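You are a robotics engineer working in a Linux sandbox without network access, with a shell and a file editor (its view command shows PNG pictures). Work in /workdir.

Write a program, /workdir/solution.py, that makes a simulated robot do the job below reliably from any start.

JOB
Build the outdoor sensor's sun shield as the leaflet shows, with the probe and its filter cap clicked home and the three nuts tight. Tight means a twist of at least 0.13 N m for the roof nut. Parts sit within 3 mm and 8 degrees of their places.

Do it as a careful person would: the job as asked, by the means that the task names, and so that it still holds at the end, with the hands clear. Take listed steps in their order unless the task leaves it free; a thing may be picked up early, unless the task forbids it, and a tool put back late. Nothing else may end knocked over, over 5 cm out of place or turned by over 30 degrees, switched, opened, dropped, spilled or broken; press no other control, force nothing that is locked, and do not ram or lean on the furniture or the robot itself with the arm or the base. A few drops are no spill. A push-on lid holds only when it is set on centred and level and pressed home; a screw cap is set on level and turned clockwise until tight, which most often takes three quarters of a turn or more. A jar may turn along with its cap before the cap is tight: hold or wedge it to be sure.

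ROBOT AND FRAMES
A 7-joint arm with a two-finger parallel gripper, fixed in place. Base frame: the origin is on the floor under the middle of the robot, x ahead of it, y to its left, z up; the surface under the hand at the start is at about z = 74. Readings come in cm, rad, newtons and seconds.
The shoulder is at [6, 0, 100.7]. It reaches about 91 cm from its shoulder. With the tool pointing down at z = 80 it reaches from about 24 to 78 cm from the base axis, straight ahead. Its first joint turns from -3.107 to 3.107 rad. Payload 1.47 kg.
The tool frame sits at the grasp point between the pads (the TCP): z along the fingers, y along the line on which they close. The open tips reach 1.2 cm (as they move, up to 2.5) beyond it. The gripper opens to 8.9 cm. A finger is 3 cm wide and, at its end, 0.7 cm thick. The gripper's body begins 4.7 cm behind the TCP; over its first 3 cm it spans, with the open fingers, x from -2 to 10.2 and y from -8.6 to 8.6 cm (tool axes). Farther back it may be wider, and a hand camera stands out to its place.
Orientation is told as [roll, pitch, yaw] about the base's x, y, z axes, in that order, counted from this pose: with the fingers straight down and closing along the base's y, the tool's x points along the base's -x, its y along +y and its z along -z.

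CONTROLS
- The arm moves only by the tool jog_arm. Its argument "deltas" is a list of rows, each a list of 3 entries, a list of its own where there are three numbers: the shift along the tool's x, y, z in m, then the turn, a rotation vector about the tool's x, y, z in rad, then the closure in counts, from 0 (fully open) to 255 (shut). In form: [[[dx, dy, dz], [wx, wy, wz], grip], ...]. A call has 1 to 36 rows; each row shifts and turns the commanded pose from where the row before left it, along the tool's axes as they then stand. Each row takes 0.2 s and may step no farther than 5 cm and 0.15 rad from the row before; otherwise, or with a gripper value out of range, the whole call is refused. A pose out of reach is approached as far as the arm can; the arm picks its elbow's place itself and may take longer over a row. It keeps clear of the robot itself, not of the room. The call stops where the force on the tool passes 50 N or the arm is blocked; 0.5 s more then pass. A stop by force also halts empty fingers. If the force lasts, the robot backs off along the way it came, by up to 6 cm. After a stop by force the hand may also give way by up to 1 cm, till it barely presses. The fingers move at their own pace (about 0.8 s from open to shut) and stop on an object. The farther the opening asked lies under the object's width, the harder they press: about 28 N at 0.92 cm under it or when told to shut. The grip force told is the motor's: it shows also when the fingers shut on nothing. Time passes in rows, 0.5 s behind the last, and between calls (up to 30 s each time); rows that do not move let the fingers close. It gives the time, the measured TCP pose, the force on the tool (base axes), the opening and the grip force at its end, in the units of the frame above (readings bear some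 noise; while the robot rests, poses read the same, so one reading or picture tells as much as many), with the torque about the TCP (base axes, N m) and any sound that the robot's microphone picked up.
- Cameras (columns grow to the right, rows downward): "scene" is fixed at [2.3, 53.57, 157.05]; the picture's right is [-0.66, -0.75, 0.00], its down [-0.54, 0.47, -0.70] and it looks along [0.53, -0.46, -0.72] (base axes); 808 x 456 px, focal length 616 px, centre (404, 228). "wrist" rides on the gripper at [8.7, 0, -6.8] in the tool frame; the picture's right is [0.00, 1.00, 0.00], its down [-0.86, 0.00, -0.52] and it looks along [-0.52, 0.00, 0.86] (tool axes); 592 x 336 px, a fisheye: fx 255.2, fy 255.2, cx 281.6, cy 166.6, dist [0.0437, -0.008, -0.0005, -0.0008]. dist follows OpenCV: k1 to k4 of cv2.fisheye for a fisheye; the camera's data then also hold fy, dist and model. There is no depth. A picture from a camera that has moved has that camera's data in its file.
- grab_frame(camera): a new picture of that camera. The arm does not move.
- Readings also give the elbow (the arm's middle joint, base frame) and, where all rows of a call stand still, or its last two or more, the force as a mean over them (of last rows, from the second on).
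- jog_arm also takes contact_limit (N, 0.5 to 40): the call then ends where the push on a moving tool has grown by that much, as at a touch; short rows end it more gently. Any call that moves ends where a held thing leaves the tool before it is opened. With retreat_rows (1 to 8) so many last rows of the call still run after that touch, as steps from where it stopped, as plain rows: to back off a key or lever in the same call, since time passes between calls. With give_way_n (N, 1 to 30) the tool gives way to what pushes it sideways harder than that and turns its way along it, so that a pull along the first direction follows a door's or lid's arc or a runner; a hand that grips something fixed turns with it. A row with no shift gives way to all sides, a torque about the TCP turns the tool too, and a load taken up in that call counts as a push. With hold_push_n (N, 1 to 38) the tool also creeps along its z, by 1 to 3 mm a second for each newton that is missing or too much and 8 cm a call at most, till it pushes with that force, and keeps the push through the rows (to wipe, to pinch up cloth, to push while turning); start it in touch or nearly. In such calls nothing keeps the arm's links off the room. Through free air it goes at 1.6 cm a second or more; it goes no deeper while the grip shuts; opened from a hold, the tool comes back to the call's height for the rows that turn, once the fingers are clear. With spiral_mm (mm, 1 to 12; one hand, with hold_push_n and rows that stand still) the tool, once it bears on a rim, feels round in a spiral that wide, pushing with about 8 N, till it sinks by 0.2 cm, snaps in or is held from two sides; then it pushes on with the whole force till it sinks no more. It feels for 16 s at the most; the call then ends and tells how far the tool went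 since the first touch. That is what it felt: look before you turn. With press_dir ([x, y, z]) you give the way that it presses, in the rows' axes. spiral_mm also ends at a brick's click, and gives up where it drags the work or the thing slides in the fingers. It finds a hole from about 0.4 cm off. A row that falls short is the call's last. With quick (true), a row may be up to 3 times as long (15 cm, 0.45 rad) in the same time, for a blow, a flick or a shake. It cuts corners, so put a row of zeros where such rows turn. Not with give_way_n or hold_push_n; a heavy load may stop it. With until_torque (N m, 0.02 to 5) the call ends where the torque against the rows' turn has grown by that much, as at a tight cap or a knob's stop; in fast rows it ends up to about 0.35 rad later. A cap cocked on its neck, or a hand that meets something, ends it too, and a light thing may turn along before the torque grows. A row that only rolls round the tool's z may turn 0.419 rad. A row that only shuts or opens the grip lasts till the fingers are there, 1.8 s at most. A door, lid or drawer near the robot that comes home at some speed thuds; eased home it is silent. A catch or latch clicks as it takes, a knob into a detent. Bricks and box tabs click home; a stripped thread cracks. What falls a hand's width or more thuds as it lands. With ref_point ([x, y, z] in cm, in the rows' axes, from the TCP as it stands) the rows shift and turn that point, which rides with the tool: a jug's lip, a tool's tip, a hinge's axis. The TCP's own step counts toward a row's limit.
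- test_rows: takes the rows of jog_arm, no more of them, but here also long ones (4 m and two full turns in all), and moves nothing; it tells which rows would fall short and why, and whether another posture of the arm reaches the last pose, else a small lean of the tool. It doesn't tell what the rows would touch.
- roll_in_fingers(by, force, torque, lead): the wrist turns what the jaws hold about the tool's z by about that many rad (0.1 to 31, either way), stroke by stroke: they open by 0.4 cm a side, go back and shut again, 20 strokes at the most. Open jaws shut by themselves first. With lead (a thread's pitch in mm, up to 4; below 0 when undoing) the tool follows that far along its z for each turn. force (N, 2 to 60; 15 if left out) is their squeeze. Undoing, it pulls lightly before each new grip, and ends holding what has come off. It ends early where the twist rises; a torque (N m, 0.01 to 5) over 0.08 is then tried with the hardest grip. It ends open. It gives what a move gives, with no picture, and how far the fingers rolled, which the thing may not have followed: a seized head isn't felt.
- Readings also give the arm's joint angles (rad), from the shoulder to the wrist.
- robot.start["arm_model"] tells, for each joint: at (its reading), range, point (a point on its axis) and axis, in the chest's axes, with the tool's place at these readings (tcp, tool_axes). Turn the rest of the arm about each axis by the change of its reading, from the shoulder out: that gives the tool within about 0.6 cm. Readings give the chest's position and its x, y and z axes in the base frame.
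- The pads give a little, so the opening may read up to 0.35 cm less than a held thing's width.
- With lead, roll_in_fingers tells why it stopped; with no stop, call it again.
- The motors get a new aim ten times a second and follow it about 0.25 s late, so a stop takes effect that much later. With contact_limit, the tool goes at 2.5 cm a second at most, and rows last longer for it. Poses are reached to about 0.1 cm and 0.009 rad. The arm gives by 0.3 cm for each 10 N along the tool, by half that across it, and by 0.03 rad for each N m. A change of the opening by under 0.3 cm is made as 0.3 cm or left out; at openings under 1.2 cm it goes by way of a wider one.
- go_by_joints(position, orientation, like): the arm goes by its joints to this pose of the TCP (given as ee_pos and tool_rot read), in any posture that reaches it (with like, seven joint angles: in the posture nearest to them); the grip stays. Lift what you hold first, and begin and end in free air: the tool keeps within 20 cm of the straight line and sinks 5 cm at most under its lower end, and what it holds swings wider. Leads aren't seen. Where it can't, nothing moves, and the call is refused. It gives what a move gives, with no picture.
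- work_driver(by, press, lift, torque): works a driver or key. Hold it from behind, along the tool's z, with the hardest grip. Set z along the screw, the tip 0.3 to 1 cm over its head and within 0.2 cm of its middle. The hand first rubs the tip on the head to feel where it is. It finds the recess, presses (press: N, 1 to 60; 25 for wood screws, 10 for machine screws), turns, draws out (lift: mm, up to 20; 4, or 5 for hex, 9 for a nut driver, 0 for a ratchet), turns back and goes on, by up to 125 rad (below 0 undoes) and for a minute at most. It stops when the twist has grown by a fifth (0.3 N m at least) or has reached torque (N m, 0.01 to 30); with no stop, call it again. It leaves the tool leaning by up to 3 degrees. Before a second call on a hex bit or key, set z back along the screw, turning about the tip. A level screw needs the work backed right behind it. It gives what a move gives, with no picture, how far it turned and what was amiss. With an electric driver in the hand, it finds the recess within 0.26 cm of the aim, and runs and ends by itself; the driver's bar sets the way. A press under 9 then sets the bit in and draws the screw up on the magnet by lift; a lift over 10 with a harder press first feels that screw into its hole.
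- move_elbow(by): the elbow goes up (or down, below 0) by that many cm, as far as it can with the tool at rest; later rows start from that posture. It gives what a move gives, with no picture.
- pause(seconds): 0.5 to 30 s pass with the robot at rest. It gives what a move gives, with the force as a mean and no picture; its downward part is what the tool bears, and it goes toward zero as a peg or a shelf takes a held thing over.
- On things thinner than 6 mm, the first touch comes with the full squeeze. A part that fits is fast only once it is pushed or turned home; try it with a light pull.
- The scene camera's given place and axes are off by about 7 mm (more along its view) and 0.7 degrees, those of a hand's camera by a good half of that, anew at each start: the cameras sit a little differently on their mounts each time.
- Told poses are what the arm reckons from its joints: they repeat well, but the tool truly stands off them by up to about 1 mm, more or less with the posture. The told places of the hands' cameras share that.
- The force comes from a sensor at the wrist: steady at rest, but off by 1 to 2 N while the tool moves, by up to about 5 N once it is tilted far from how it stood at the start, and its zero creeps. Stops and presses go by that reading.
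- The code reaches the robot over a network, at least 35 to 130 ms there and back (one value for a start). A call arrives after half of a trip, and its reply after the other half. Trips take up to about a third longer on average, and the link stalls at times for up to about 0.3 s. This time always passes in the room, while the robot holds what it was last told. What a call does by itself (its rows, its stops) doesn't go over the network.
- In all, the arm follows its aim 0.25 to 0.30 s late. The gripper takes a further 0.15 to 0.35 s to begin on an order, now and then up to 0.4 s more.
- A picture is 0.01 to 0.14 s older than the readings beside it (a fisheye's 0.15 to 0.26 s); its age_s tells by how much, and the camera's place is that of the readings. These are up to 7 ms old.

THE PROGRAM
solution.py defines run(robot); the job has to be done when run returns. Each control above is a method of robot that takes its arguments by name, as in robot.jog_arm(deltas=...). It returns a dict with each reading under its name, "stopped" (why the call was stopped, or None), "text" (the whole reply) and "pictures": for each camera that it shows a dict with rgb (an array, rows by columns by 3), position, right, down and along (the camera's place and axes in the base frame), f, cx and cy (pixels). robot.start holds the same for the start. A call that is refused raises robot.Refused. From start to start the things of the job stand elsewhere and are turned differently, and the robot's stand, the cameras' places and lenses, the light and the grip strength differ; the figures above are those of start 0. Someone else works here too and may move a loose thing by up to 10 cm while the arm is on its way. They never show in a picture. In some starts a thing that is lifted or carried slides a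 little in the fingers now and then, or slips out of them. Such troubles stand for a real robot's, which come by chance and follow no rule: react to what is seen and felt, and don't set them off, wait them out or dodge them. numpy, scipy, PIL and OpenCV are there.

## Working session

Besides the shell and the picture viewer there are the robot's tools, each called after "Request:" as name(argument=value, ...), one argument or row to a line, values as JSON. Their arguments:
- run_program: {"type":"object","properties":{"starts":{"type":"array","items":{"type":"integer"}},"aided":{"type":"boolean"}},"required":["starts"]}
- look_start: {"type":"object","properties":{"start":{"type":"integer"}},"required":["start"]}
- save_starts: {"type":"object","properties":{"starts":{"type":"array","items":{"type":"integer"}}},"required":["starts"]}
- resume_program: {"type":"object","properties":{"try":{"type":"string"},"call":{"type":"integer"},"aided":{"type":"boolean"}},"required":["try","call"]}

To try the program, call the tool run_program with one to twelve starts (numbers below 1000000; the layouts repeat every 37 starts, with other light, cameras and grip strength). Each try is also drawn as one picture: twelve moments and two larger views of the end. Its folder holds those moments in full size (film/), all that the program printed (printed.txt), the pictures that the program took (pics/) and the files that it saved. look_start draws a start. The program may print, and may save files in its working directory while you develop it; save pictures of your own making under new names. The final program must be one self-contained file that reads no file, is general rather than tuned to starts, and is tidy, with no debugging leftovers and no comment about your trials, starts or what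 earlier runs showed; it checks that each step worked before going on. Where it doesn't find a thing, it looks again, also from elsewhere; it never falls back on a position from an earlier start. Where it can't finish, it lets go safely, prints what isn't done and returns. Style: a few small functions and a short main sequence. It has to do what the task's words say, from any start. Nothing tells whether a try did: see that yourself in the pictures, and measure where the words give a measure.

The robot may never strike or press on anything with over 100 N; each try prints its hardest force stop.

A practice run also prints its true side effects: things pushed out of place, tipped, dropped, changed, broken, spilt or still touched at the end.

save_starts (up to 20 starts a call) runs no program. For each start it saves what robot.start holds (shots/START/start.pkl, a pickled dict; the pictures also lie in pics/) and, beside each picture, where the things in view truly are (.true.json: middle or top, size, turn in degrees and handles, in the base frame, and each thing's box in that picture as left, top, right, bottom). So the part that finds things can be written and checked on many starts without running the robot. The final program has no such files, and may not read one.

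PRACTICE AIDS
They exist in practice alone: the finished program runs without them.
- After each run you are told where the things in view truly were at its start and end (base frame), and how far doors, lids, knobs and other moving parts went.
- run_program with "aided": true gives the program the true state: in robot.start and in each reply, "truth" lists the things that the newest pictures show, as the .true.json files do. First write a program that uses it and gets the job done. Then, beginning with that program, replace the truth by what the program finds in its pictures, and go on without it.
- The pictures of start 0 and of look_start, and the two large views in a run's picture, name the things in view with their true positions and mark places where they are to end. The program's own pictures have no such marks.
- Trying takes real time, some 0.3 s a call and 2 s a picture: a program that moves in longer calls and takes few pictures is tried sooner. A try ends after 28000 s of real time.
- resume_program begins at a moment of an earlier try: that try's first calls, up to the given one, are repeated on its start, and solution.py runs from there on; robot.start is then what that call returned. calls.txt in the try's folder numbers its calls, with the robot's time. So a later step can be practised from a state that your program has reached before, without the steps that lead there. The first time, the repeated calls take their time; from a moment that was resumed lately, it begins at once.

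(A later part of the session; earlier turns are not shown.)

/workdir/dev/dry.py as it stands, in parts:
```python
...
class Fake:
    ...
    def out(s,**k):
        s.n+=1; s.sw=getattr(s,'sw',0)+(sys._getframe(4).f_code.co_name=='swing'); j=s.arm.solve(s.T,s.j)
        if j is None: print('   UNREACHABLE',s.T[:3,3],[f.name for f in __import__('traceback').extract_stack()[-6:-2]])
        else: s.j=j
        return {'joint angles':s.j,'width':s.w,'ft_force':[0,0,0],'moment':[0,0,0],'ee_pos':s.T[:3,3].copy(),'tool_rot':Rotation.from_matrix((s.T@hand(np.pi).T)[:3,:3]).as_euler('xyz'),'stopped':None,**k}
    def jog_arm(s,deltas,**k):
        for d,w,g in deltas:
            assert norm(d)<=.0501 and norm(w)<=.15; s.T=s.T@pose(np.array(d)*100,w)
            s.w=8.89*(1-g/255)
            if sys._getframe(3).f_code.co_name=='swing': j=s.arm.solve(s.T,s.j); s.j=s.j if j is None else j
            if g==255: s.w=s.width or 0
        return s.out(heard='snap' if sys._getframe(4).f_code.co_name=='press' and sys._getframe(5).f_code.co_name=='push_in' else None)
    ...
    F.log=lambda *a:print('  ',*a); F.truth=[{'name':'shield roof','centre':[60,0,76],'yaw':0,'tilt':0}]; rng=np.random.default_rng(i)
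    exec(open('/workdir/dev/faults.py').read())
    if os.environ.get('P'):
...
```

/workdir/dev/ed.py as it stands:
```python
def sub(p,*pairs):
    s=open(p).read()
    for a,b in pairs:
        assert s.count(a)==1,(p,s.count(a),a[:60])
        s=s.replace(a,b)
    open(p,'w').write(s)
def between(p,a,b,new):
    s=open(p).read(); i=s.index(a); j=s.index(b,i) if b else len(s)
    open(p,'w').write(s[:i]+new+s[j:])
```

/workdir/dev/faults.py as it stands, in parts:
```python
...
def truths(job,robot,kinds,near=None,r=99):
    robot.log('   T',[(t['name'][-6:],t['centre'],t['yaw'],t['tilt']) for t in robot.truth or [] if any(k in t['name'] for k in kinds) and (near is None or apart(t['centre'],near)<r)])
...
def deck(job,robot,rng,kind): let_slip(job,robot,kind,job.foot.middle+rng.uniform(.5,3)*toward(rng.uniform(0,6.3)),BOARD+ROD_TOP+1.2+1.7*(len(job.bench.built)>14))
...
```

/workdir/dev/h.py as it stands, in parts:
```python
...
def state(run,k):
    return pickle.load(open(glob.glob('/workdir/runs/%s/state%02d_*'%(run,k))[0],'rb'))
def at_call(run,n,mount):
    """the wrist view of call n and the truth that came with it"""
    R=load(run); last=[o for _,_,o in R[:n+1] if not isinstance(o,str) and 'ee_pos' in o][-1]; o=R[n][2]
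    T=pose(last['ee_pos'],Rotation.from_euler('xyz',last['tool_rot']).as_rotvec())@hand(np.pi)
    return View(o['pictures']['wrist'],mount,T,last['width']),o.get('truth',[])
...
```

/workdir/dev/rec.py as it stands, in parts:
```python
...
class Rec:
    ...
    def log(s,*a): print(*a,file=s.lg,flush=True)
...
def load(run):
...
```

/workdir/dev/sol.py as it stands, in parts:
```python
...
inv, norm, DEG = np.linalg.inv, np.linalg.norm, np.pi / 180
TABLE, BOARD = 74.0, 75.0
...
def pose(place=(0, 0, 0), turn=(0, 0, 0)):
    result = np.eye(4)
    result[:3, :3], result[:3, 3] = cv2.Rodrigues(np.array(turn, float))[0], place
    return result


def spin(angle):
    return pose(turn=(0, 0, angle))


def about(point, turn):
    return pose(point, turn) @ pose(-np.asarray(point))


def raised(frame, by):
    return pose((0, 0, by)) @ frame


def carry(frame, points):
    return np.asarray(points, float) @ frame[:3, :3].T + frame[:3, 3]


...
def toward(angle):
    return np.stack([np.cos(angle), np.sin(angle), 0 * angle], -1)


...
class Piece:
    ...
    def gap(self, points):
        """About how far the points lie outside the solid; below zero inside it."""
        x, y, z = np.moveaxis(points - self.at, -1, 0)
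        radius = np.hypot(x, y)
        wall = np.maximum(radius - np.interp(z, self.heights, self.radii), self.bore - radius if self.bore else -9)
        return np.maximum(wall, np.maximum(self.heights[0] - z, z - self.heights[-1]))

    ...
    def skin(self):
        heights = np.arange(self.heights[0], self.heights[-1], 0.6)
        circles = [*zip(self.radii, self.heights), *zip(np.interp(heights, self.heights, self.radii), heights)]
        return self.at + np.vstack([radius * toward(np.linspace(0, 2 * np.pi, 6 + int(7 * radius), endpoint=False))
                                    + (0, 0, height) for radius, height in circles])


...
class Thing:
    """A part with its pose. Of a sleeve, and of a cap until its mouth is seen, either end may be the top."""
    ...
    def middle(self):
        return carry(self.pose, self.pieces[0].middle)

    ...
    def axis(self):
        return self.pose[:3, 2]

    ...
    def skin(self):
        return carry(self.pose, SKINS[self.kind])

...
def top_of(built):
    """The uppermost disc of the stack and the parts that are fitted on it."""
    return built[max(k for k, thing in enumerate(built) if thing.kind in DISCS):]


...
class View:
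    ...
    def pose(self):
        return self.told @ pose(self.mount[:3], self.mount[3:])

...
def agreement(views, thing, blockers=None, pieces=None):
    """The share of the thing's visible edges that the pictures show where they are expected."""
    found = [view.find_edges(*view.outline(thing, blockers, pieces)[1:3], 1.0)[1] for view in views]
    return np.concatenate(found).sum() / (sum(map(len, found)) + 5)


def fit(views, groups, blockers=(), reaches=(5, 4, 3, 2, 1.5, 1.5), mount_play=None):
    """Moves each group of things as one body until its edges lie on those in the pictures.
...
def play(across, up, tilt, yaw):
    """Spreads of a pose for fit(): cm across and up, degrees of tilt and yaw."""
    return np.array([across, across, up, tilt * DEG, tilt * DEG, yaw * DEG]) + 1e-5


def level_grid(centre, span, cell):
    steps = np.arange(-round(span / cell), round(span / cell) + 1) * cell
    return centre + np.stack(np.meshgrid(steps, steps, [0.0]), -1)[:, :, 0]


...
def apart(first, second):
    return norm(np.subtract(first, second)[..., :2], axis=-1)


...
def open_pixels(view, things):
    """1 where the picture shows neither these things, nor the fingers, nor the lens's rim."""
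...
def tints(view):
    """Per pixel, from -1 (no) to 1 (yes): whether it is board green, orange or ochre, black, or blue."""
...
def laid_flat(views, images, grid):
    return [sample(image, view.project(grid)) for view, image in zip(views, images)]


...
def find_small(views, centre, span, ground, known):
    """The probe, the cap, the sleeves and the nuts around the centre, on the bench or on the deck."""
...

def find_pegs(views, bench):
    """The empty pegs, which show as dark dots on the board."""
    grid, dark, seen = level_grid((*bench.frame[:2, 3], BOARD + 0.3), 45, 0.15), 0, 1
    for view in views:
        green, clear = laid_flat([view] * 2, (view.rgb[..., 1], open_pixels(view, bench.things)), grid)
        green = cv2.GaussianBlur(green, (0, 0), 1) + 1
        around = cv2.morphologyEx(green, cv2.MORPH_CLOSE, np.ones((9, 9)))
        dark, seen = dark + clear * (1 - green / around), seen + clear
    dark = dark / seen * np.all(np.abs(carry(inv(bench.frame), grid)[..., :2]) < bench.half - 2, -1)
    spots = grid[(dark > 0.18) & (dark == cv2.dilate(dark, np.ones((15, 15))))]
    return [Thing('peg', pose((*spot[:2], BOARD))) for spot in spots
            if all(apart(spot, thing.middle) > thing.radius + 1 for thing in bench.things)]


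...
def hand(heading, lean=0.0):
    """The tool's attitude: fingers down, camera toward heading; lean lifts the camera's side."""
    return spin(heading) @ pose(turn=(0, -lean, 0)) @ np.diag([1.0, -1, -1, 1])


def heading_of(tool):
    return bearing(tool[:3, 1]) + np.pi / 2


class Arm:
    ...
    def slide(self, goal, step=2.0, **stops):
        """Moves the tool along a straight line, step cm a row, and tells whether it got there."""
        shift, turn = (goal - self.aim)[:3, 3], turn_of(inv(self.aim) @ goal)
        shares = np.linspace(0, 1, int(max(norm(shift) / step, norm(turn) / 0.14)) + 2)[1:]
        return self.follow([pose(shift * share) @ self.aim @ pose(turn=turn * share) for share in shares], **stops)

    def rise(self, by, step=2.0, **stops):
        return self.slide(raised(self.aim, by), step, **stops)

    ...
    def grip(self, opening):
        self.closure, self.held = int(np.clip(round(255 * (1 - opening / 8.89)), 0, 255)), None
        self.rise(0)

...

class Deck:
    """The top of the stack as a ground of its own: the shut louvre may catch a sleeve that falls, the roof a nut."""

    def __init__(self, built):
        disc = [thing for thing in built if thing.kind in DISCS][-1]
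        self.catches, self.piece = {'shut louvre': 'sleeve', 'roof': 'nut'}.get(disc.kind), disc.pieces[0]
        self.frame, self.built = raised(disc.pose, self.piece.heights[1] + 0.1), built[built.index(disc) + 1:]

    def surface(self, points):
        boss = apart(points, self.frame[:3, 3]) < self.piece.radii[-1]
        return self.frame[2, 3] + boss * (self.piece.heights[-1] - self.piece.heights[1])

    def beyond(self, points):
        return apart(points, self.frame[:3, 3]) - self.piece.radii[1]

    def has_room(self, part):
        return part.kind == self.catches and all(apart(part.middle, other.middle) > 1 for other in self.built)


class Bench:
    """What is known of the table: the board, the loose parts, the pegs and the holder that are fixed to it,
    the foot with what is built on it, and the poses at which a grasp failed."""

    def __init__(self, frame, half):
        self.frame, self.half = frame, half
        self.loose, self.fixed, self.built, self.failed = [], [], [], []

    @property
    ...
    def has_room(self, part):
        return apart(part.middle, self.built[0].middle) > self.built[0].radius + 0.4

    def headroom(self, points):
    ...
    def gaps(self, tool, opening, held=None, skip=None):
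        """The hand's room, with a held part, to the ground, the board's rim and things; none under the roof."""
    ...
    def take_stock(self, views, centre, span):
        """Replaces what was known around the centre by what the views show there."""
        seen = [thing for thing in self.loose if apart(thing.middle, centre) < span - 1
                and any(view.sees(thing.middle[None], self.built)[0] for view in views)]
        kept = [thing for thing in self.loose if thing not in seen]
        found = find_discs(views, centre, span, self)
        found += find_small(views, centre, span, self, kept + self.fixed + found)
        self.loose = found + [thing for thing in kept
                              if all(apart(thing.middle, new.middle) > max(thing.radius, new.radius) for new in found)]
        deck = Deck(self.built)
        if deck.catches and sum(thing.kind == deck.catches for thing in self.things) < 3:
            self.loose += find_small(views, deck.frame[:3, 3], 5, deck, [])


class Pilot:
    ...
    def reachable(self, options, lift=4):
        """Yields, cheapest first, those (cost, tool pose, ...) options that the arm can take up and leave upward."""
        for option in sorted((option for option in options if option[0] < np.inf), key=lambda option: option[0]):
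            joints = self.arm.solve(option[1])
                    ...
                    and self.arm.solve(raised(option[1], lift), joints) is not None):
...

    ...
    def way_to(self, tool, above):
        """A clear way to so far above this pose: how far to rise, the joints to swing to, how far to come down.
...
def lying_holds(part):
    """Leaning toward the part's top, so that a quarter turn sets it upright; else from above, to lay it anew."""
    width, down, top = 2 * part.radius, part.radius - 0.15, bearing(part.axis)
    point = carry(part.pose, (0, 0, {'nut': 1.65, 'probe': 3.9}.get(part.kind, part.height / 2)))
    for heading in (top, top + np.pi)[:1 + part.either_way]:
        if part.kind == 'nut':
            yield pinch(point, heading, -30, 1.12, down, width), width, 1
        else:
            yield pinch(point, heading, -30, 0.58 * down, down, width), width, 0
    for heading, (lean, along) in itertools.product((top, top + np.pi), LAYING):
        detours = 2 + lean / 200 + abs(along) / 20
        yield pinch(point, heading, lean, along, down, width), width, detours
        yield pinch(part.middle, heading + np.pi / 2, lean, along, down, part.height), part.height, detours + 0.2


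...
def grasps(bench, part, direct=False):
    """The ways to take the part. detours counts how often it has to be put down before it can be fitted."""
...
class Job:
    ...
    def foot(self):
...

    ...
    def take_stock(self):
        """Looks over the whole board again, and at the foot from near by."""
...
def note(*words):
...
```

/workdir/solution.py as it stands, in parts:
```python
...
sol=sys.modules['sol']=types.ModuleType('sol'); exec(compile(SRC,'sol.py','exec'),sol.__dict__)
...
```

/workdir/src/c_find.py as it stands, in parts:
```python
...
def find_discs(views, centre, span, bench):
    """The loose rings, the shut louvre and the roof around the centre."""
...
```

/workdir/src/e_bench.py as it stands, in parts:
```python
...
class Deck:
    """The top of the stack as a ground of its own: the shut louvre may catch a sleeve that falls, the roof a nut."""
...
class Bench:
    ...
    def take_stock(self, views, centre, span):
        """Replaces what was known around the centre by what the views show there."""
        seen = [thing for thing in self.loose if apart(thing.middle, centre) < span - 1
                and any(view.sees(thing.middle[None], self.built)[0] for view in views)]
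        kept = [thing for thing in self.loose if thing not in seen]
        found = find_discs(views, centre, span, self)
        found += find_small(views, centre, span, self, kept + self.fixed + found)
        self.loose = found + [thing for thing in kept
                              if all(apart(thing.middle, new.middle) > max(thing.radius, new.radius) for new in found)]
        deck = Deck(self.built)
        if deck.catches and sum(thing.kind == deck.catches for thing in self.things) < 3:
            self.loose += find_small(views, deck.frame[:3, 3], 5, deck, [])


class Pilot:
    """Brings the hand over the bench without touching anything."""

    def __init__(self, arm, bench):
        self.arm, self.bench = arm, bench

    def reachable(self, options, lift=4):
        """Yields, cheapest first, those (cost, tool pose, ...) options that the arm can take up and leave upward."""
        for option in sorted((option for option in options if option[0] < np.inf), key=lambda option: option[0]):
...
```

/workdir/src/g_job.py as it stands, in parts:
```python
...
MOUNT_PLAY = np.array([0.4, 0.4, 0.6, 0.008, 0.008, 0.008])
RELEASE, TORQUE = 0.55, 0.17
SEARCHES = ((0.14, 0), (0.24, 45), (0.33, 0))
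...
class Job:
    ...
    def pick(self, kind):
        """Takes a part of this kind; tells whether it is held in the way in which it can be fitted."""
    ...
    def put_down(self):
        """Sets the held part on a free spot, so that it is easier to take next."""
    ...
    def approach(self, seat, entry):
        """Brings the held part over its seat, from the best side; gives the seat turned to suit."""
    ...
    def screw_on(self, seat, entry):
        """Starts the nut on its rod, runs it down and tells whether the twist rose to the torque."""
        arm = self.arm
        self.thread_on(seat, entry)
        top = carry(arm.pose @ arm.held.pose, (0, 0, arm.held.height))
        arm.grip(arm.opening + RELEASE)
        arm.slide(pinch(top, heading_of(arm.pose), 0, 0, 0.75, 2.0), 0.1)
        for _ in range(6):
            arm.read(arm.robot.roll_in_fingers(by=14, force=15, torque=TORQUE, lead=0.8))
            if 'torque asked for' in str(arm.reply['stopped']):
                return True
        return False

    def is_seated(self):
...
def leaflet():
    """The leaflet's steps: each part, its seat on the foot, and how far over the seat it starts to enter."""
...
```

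```bash
cd /workdir; cat > /tmp/e5.py <<'E'
import sys; sys.path.insert(0,'dev')
from ed import sub, between
sub('src/c_find.py',("def find_pegs(views, bench):",'''def find_probe(views, centre, span, bench):
    """The probe in any attitude, such as on the foot or leaning on it, found by its blue tip; or None."""
    def tint_at(name, points):
        signs = [cv2.GaussianBlur(tints(view)[name] * open_pixels(view, []), (0, 0), 1.5) for view in views]
        return np.array(laid_flat(views, signs, points))

    grid = np.array([level_grid((*centre[:2], height), span, 0.4) for height in np.arange(TABLE + 0.5, BOARD + 8, 0.4)])
    votes = np.maximum(tint_at('blue', grid), 0).sum(0) * (bench.beyond(grid) < 0)
    tip = pose(grid[np.unravel_index(votes.argmax(), votes.shape)])
    options = [Thing('probe', tip @ spin(heading) @ pose(turn=(0, tilt, 0)) @ pose((0, 0, -5.6)))
               for heading in np.arange(0, 360, 10) * DEG for tilt in np.arange(0, 130, 10) * DEG]
    lines = np.array([carry(option.pose, np.outer(np.arange(0.6, 5, 0.4), (0, 0, 1))) for option in options])
    scores = tint_at('black', lines[:, 2:]).mean((0, 2)) + 0.3 * tint_at('warm', lines[:, :1]).mean((0, 2))
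    options = [options[k] for k in np.argsort((lines[:, 0, 2] < TABLE) - scores)[:6]]
    for option in options:
        fit(views, [([option], play(0.3, 0.3, 8, 8))], bench.built, (5, 4, 3, 2, 1.5))
    probe = max(options, key=lambda option: agreement(views, option, bench.built))
    note('probe', votes.max(), scores.max(), agreement(views, probe, bench.built), probe.middle, probe.axis)
    return probe if votes.max() > 0.9 and agreement(views, probe, bench.built) > 0.2 else None


def find_pegs(views, bench):'''))
between('src/e_bench.py','class Deck:','class Bench:','''class Deck:
    """The top of the stack as a ground of its own, which may catch a small part that falls while it is fitted."""

    def __init__(self, built):
        disc, *self.built = top_of(built)
        self.catches, self.count = {'foot': ('cap', 1), 'shut louvre': ('sleeve', 3),
                                    'roof': ('nut', 3)}.get(disc.kind, (None, 0))
        self.piece, self.floor = disc.pieces[0], disc.pose[2, 3] + 0.1
        self.frame = raised(disc.pose, self.piece.heights[-2] + 0.1)

    def surface(self, points):
        radius, radii, heights = apart(points, self.frame[:3, 3]), self.piece.radii, self.piece.heights
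        return self.floor + np.select([radius < radii[-1], radius < radii[-3]], heights[[-1, -2]], heights[1])

    def beyond(self, points):
        return apart(points, self.frame[:3, 3]) - self.piece.radii[1]

    def has_room(self, part):
        return part.kind == self.catches and all(apart(part.middle, other.middle) > 1.4 for other in self.built)


''')
sub('src/e_bench.py',("""        return apart(part.middle, self.built[0].middle) > self.built[0].radius + 0.4
""","""        foot = self.built[0]
        return min(apart(part.middle, foot.middle) - 0.4, apart(part.skin(), foot.middle).min() + 0.7) > foot.radius
"""),
("""        if deck.catches and sum(thing.kind == deck.catches for thing in self.things) < 3:
            self.loose += find_small(views, deck.frame[:3, 3], 5, deck, [])
""","""        if self.count(deck.catches) < deck.count:
            self.loose += find_small(views, deck.frame[:3, 3], 6, deck, [])
        probe = None if self.count('probe') else find_probe(views, centre, span, self)
        if probe:
            self.loose = [probe] + [thing for thing in self.loose if thing.kind != 'nut'
                                    or probe.pieces[0].gap(carry(inv(probe.pose), thing.middle)) > 0.6]
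"""),
("""    def surface(self, points):
        return np.where(np.all""","""    def count(self, kind):
        return sum(thing.kind == kind for thing in self.things)

    def surface(self, points):
        return np.where(np.all"""))
sub('src/f_grasp.py',("0.58 * down, down, width), width, 0","0.58 * down, down, width), width, int(abs(part.axis[2]) > 0.03)"))
E
python3 /tmp/e5.py; cat > dev/t83.py <<'E'
from h import *
import sol
sol.note=lambda *w: print('    ',*w) if w[0]=='probe' else None
for run,groups in (('029_start37',[(105,107,109,111,113),(45,47,49,51,53)]),('029_start55',[(108,110,112,114,116),(84,86,88,90,92),(118,110),(106,94)])):
    R=load(run)
    for g in groups:
        job=state(run,0)[0]; m=job.arm.mount; b=job.bench
        if any(R[n][0]!='grab_frame' for n in g): g=[n for n in range(g[0]-3,g[0]+30) if R[n][0]=='grab_frame'][:5]
        V=[at_call(run,n,m)[0] for n in g]; p=[t for t in b.loose if t.kind=='probe'][0]; b.loose.remove(p)
        if not p.lying: b.fixed.append(Thing('holder',p.pose))
        t0=time.process_time(); b.take_stock(V,b.frame[:3,3] if len(g)>2 else np.array([53,-11,77.]),55 if len(g)>2 else 11)
        print(run,g,'%.0fs'%(time.process_time()-t0),[(t.kind,t.middle.round(1)) for t in b.loose if t.kind in('probe','nut','cap')])
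        for p in b.loose:
            if p.kind=='probe':
                gr=next(job.pilot.reachable(grasps(b,p)),None); print('   ',gr and (gr.cost,gr.detours,gr.opening,heading_of(gr.tool)/DEG,np.arcsin(gr.tool[2,0])/DEG,b.gaps(gr.tool,gr.opening,skip=p),job.pilot.way_to(gr.tool,3.5) is not None))
E
python3 dev/t83.py; cat /tmp/dryA.txt
```

```text
     probe 2.6916952 0.3030741 0.578453967609165 [64.526 -7.254 78.084] [-0.004  0.001  1.   ]
029_start37 (105, 107, 109, 111, 113) 12s [('probe', array([64.5, -7.3, 78.1])), ('cap', array([71.2, -4.3, 75.8])), ('nut', array([50.6, -9.9, 76.1])), ('nut', array([55.6, -9.9, 76.1])), ('nut', array([60.6, -9.9, 76.1]))]
    (np.float64(0.7111483556731588), 0, np.float64(2.98), np.float64(29.99999999999999), np.float64(62.0), [np.float64(2.0967414214058095), np.float64(6.191141332620644), np.float64(1.3765734300069385)], True)
     probe 2.6175952 0.25529286 0.5808438712448785 [64.51  -7.239 77.959] [-0.012 -0.008  1.   ]
029_start37 (45, 47, 49, 51, 53) 10s [('probe', array([64.5, -7.2, 78. ])), ('cap', array([71.1, -4.2, 75.8])), ('nut', array([50.6, -9.9, 76.1])), ('nut', array([55.5, -9.9, 76.1])), ('nut', array([ 60.5, -10. ,  76.1]))]
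    (np.float64(0.7521334145873098), 0, np.float64(2.98), np.float64(29.99999999999999), np.float64(62.0), [np.float64(1.972031936060759), np.float64(6.076469639981578), np.float64(1.2594102360224722)], True)
     probe 3.6348414 0.652378 0.7442479 [ 52.81  -11.209  77.413] [-0.996 -0.087  0.004]
029_start55 (108, 110, 112, 114, 116) 9s [('probe', array([ 52.8, -11.2,  77.4])), ('cap', array([ 70.9, -10.7,  75.8])), ('nut', array([46.2,  1. , 75.1])), ('nut', array([ 55.5, -19.9,  76.1])), ('nut', array([ 46.3, -20.2,  75.1])), ('nut', array([ 50.5, -11.3,  76.1]))]
    (np.float64(1.7940209483420597), 0, np.float64(2.98), np.float64(184.99003645523842), np.float64(-29.999999999999996), [np.float64(1.9006064104306404), np.float64(4.697738203959903), np.float64(0.46509650598270064)], True)
     probe 2.9973435 0.4676642 0.7639753 [ 52.797 -11.167  77.39 ] [-0.997 -0.077 -0.022]
029_start55 (84, 86, 88, 90, 92) 9s [('probe', array([ 52.8, -11.2,  77.4])), ('cap', array([ 70.9, -10.7,  75.8])), ('nut', array([46.2,  1. , 75.1])), ('nut', array([ 46.2, -20.2,  75.1])), ('nut', array([ 55.5, -19.9,  76.1])), ('nut', array([ 50.8, -11.1,  76.1]))]
    (np.float64(1.8475238970842622), 0, np.float64(2.98), np.float64(184.4058180052287), np.float64(-29.999999999999996), [np.float64(1.856193971583778), np.float64(4.68319919588947), np.float64(0.44697099866373247)], True)
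     probe 1.5778512 0.73140883 0.77508175 [ 52.757 -11.202  77.397] [-0.996 -0.084 -0.   ]
029_start55 (118, 110) 1s [('probe', array([ 52.8, -11.2,  77.4])), ('nut', array([ 55.5, -19.9,  76.1])), ('nut', array([ 49.9, -11.6,  76.1])), ('cap', array([ 70.9, -10.7,  75.8])), ('nut', array([46.2,  1. , 75.1])), ('nut', array([ 46.2, -20.2,  75.1]))]
    (np.float64(1.7639683416410272), 0, np.float64(2.98), np.float64(184.83101723694153), np.float64(-29.999999999999996), [np.float64(1.8805538807600755), np.float64(4.646132646848672), np.float64(0.4764255873957656)], True)
     probe 1.9147922 0.9020812 0.5831775 [ 53.544 -11.149  78.904] [-0.452 -0.089  0.888]
029_start55 (106, 94) 1s [('probe', array([ 53.5, -11.1,  78.9])), ('nut', array([ 55.5, -19.9,  76.1])), ('nut', array([ 50.2, -11.5,  76. ])), ('cap', array([ 70.9, -10.7,  75.8])), ('nut', array([46.2,  1. , 75.1])), ('nut', array([ 46.2, -20.2,  75.1]))]
    (np.float64(0.7383607261445244), 0, np.float64(2.98), np.float64(-30.000000000000018), np.float64(62.0), [np.float64(2.9166386964280235), np.float64(4.4647448424167475), np.float64(1.2360083855524735)], True)
36 428 0 32s put[270.  15.] put[60. 15.] put[ 0. 15.] (no nut)
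0 426 0 26s put[30.  0.] put[30. 25.] put[210.   0.] (no nut)
1 370 0 27s (no nut)
```

```bash
cd /workdir; cat > /tmp/e6.py <<'E'
import sys; sys.path.insert(0,'dev')
from ed import sub, between
between('src/e_bench.py','        found = find_discs(views, centre, span, self)','class Pilot:','''        found = find_discs(views, centre, span, self)
        small = find_small(views, centre, span, self, kept + self.fixed + found)
        if all(thing.kind != 'probe' for thing in kept + small + self.built):
            found += find_probe(views, centre, span, self)
            small = find_small(views, centre, span, self, kept + self.fixed + found)
        found += small
        self.loose = found + [thing for thing in kept
                              if all(apart(thing.middle, new.middle) > max(thing.radius, new.radius) for new in found)]
        deck = Deck(self.built)
        if sum(thing.kind == deck.catches for thing in self.things) < deck.count:
            self.loose += find_small(views, deck.frame[:3, 3], 6, deck, [])


''')
sub('src/e_bench.py',("""    def count(self, kind):
        return sum(thing.kind == kind for thing in self.things)

""",""))
sub('src/c_find.py',("found by its blue tip; or None.","found by its blue tip."),("    return probe if votes.max() > 0.9 and agreement(views, probe, bench.built) > 0.2 else None","    return [probe] if votes.max() > 0.9 and agreement(views, probe, bench.built) > 0.25 else []"))
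E
python3 /tmp/e6.py; python3 dev/t83.py | grep -v float64; cat > dev/t84.py <<'E'
from h import *
for run in ('029_start40','029_start65','024_start5'):
    R=load(run)
    for n,(a,k,o) in enumerate(R):
        if a=='roll_in_fingers' and o['stopped']: print(run,n,[(R[i][0][:4],R[i][2]['moment'][2],R[i][2]['width']) for i in range(n-4,n+2) if 'moment' in R[i][2]],o['joint angles'][6],o['tool_rot'])
print(o.get('text'), R[n][0]); print([o['text'] for a,k,o in R if a=='roll_in_fingers'][-1])
E
python3 dev/t84.py
```

```text
     probe 2.6916952 0.3030741 0.578453967609165 [64.526 -7.254 78.084] [-0.004  0.001  1.   ]
029_start37 (105, 107, 109, 111, 113) 15s [('probe', array([64.5, -7.3, 78.1])), ('cap', array([71.2, -4.3, 75.8])), ('nut', array([50.6, -9.9, 76.1])), ('nut', array([55.6, -9.9, 76.1])), ('nut', array([60.6, -9.9, 76.1]))]
     probe 2.6175952 0.25529286 0.5808438712448785 [64.51  -7.239 77.959] [-0.012 -0.008  1.   ]
029_start37 (45, 47, 49, 51, 53) 14s [('probe', array([64.5, -7.2, 78. ])), ('cap', array([71.1, -4.2, 75.8])), ('nut', array([50.6, -9.9, 76.1])), ('nut', array([55.5, -9.9, 76.1])), ('nut', array([ 60.5, -10. ,  76.1]))]
     probe 3.6348414 0.652378 0.7442479 [ 52.81  -11.209  77.413] [-0.996 -0.087  0.004]
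029_start55 (108, 110, 112, 114, 116) 14s [('probe', array([ 52.8, -11.2,  77.4])), ('cap', array([ 70.9, -10.7,  75.8])), ('nut', array([46.2,  1. , 75.1])), ('nut', array([ 55.5, -19.9,  76.1])), ('nut', array([ 46.3, -20.2,  75.1]))]
     probe 2.9973435 0.4676642 0.7639753 [ 52.797 -11.167  77.39 ] [-0.997 -0.077 -0.022]
029_start55 (84, 86, 88, 90, 92) 15s [('probe', array([ 52.8, -11.2,  77.4])), ('cap', array([ 70.9, -10.7,  75.8])), ('nut', array([46.2,  1. , 75.1])), ('nut', array([ 46.2, -20.2,  75.1])), ('nut', array([ 55.5, -19.9,  76.1]))]
     probe 1.5778512 0.73140883 0.77508175 [ 52.757 -11.202  77.397] [-0.996 -0.084 -0.   ]
029_start55 (118, 110) 3s [('probe', array([ 52.8, -11.2,  77.4])), ('nut', array([ 55.5, -19.9,  76.1])), ('cap', array([ 70.9, -10.7,  75.8])), ('nut', array([46.2,  1. , 75.1])), ('nut', array([ 46.2, -20.2,  75.1]))]
     probe 1.9147922 0.9020812 0.5831775 [ 53.544 -11.149  78.904] [-0.452 -0.089  0.888]
029_start55 (106, 94) 2s [('probe', array([ 53.5, -11.1,  78.9])), ('nut', array([ 55.5, -19.9,  76.1])), ('cap', array([ 70.9, -10.7,  75.8])), ('nut', array([46.2,  1. , 75.1])), ('nut', array([ 46.2, -20.2,  75.1]))]
029_start40 520 [('jog_', -0.03, 2.53), ('jog_', -0.02, 2.53), ('roll', -0.03, 3.13), ('roll', -0.03, 3.13), ('roll', -0.03, 3.08), ('jog_', -0.04, 2.55)] 1.56 [0.012, 0.025, 1.466]
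029_start40 564 [('jog_', -0.05, 2.53), ('jog_', -0.03, 2.53), ('roll', -0.03, 3.13), ('roll', -0.02, 3.13), ('roll', -0.03, 3.08), ('jog_', -0.03, 2.55)] -0.33 [0.023, 0.026, -2.84]
029_start40 607 [('jog_', -0.03, 2.53), ('jog_', -0.03, 2.53), ('roll', -0.03, 3.13), ('roll', -0.02, 3.13), ('roll', -0.03, 3.08), ('jog_', -0.02, 2.55)] 0.571 [-0.01, -0.016, 2.384]
029_start65 581 [('jog_', 0.01, 2.53), ('jog_', 0.01, 2.53), ('roll', 0.0, 3.14), ('roll', 0.02, 3.14), ('roll', 0.01, 3.07), ('jog_', 0.01, 2.56)] 1.564 [0.007, -0.033, 1.365]
029_start65 622 [('jog_', 0.01, 2.53), ('jog_', 0.0, 2.53), ('roll', 0.01, 3.14), ('roll', 0.0, 3.14), ('roll', 0.01, 3.07), ('jog_', 0.01, 2.56)] -0.251 [0.037, 0.0, -2.918]
029_start65 713 [('jog_', 0.0, 2.59), ('jog_', 0.0, 2.59), ('roll', 0.0, 3.2), ('roll', 0.0, 3.17), ('roll', 0.01, 3.17), ('jog_', 0.0, 2.56)] 0.73 [0.014, 0.025, 2.239]
024_start5 570 [('jog_', 0.0, 2.51), ('jog_', 0.0, 2.51), ('roll', 0.0, 3.14), ('roll', -0.01, 3.14), ('roll', 0.0, 3.07), ('jog_', -0.01, 2.61)] 1.539 [0.014, 0.018, 1.494]
024_start5 613 [('jog_', -0.02, 2.51), ('jog_', -0.01, 2.51), ('roll', 0.01, 3.14), ('roll', 0.01, 3.14), ('roll', 0.01, 3.07), ('jog_', 0.01, 2.61)] -0.356 [0.012, -0.019, -2.77]
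024_start5 676 [('jog_', 0.01, 2.61), ('jog_', 0.0, 2.61), ('roll', 0.01, 3.2), ('roll', 0.02, 3.2), ('roll', 0.01, 3.2), ('jog_', 0.0, 2.61)] 0.494 [-0.014, 0.028, 2.517]
time: 1563.8
ee_pos: [58.96, -6.06, 100.75]
tool_rot: [-0.014, 0.028, 2.517]
ft_force: [-0.3, 0.6, -1.2]
moment: [-0.06, -0.09, 0.01]
width: 2.61
grip_force: 0.0
joint angles: [-0.021, 0.168, -0.101, 1.728, 0.017, 1.215, 0.499]
elbow: [16.0, -0.7, 128.7]
joints allow a turn about the tool's z of: [2.618, -3.491]
chest position: [0.01, -0.0, 100.69]
chest axes: [[1.0, 0.0, 0.0], [0.0, 1.0, 0.0], [0.0, 0.0, 1.0]] jog_arm
time: 1559.2
ee_pos: [59.07, -6.12, 94.19]
tool_rot: [-0.014, 0.028, 2.517]
ft_force: [-0.3, 0.5, -1.0]
mean force: [-0.18, 0.56, -1.07]
moment: [-0.05, -0.08, 0.01]
width: 3.2
grip_force: 0.0
joint angles: [-0.021, 0.213, -0.101, 1.861, 0.024, 1.04, 0.494]
elbow: [17.3, -0.8, 128.21]
chest position: [0.01, -0.0, 100.69]
chest axes: [[1.0, 0.0, 0.0], [0.0, 1.0, 0.0], [0.0, 0.0, 1.0]]
fingers rolled: 8.639
strokes: 5
stopped: the twist at the wrist rose to the torque asked for
```

```bash
cd /workdir; cat > /tmp/e7.py <<'E'
import sys; sys.path.insert(0,'dev')
from ed import sub, between
sub('src/g_job.py',("""            if 'torque asked for' in str(arm.reply['stopped']):
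                return True
        return False
""","""            if 'torque asked for' in str(arm.reply['stopped']) and self.is_tight(top):
                return True
        return False

    def is_tight(self, axis):
        \"\"\"Takes the nut again and turns it on in small steps; tells whether, at rest, it holds the twist asked for.\"\"\"
        arm = self.arm
        arm.slide(pose((*axis[:2], arm.pose[2, 3])) @ hand(heading_of(arm.pose)), 0.1)
        rest, opening = arm.load[5], arm.opening
        arm.grip(0)
        for _ in range(20):
            if arm.load[5] - rest > TORQUE - 0.005 or not arm.slide(about(arm.aim[:3, 3], (0, 0, -0.012)) @ arm.aim):
                break
        twist = arm.load[5] - rest; note('twist', twist, _)
        arm.grip(opening)
        return twist > TIGHT + 0.015
"""),("RELEASE, TORQUE = 0.55, 0.17","RELEASE, TIGHT, TORQUE = 0.55, 0.13, 0.17"),
('runs it down and tells whether the twist rose to the torque.','runs it down and tells whether it is tight.'))
sub('dev/dry.py',("'moment':[0,0,0]","'moment':[0,0,.02*getattr(s,'tw',0)]"),("            s.w=8.89*(1-g/255)\n","            s.w=8.89*(1-g/255); s.tw=getattr(s,'tw',0)+1 if g==255 and abs(abs(w[2])-.012)<1e-4 else 0\n"))
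open('dev/faults.py','a').write('''def over_seat(job,robot,rng,kind):
    arm=job.arm; _,seat,entry=leaflet()[len(job.bench.built)-1]
    try:
        for _ in range(4):
            if job.pick(kind): break
            job.put_down()
        job.approach(seat,entry); up=rng.choice([0,2,5,9,12]); arm.rise(up); arm.slide(pose(rng.uniform(.3,.5 if up<9 else 2.5)*toward(rng.uniform(0,6.3)))@arm.aim,contact_limit=4)
        robot.log('   X slip',kind,up,arm.pose[:3,3]); arm.grip(arm.opening+.55); arm.rise(3)
    except Retry as e:
        robot.log('   X',e)
        if arm.held: job.put_down()
    job.take_stock(); truths(job,robot,[kind.split()[-1]]); robot.log('   X sees',[(t.middle,t.axis) for t in job.bench.loose if t.kind==kind],'foot',job.foot.middle)
''')
E
python3 /tmp/e7.py; cat /tmp/dryA.txt; V=1 S=over_seat timeout 400 python3 dev/dry.py 5 2>&1 | tail -12
```

```text
36 428 0 32s put[270.  15.] put[60. 15.] put[ 0. 15.] (no nut)
0 426 0 26s put[30.  0.] put[30. 25.] put[210.   0.] (no nut)
1 370 0 27s (no nut)
2 386 0 26s put[210.  15.] (no nut)
3 389 0 23s put[210.  15.] (no nut)
4 406 0 28s put[210.   0.] put[210.  15.] (no nut)
5 409 0 32s put[30.  0.] put[ 0. 35.] (no nut)
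6 430 0 36s put[210.   0.] put[60. 15.] put[ 0. 15.] (no nut)
   feel True [ 0.  -0.  -0.7]
   twist 0.18 9
      T []
      X verify 1.98 [(0.012, 0.02), (0.024, 0.04), (0.036, 0.06), (0.048, 0.08), (0.06, 0.1), (0.072, 0.12), (0.084, 0.14), (0.096, 0.16)]
      T []
      T []
      X verify 1.98 [(0.012, 0.02), (0.024, 0.04), (0.036, 0.06), (0.048, 0.08), (0.06, 0.1), (0.072, 0.12), (0.084, 0.14), (0.096, 0.16)]
      T []
      T []
      X verify 1.98 [(0.012, 0.02), (0.024, 0.04), (0.036, 0.06), (0.048, 0.08), (0.06, 0.1), (0.072, 0.12), (0.084, 0.14), (0.096, 0.16)]
      T []
5 588 0 47s (no nut)
```

```bash
cd /workdir; python3 dev/mk.py logged "{'minutes':45,'until':3,'plan':{**{k:['over_seat@0','over_seat@1'] for k in (15,16,17,19,20,21,22,23,24,25)},18:['over_seat@1']}}"; python3 -c "print([s%37 for s in (200,201,202,204,205,206,207,208,209,210)])"
```

```text
run 30 181 lines, longest 87196
[15, 16, 17, 19, 20, 21, 22, 23, 24, 25]
```

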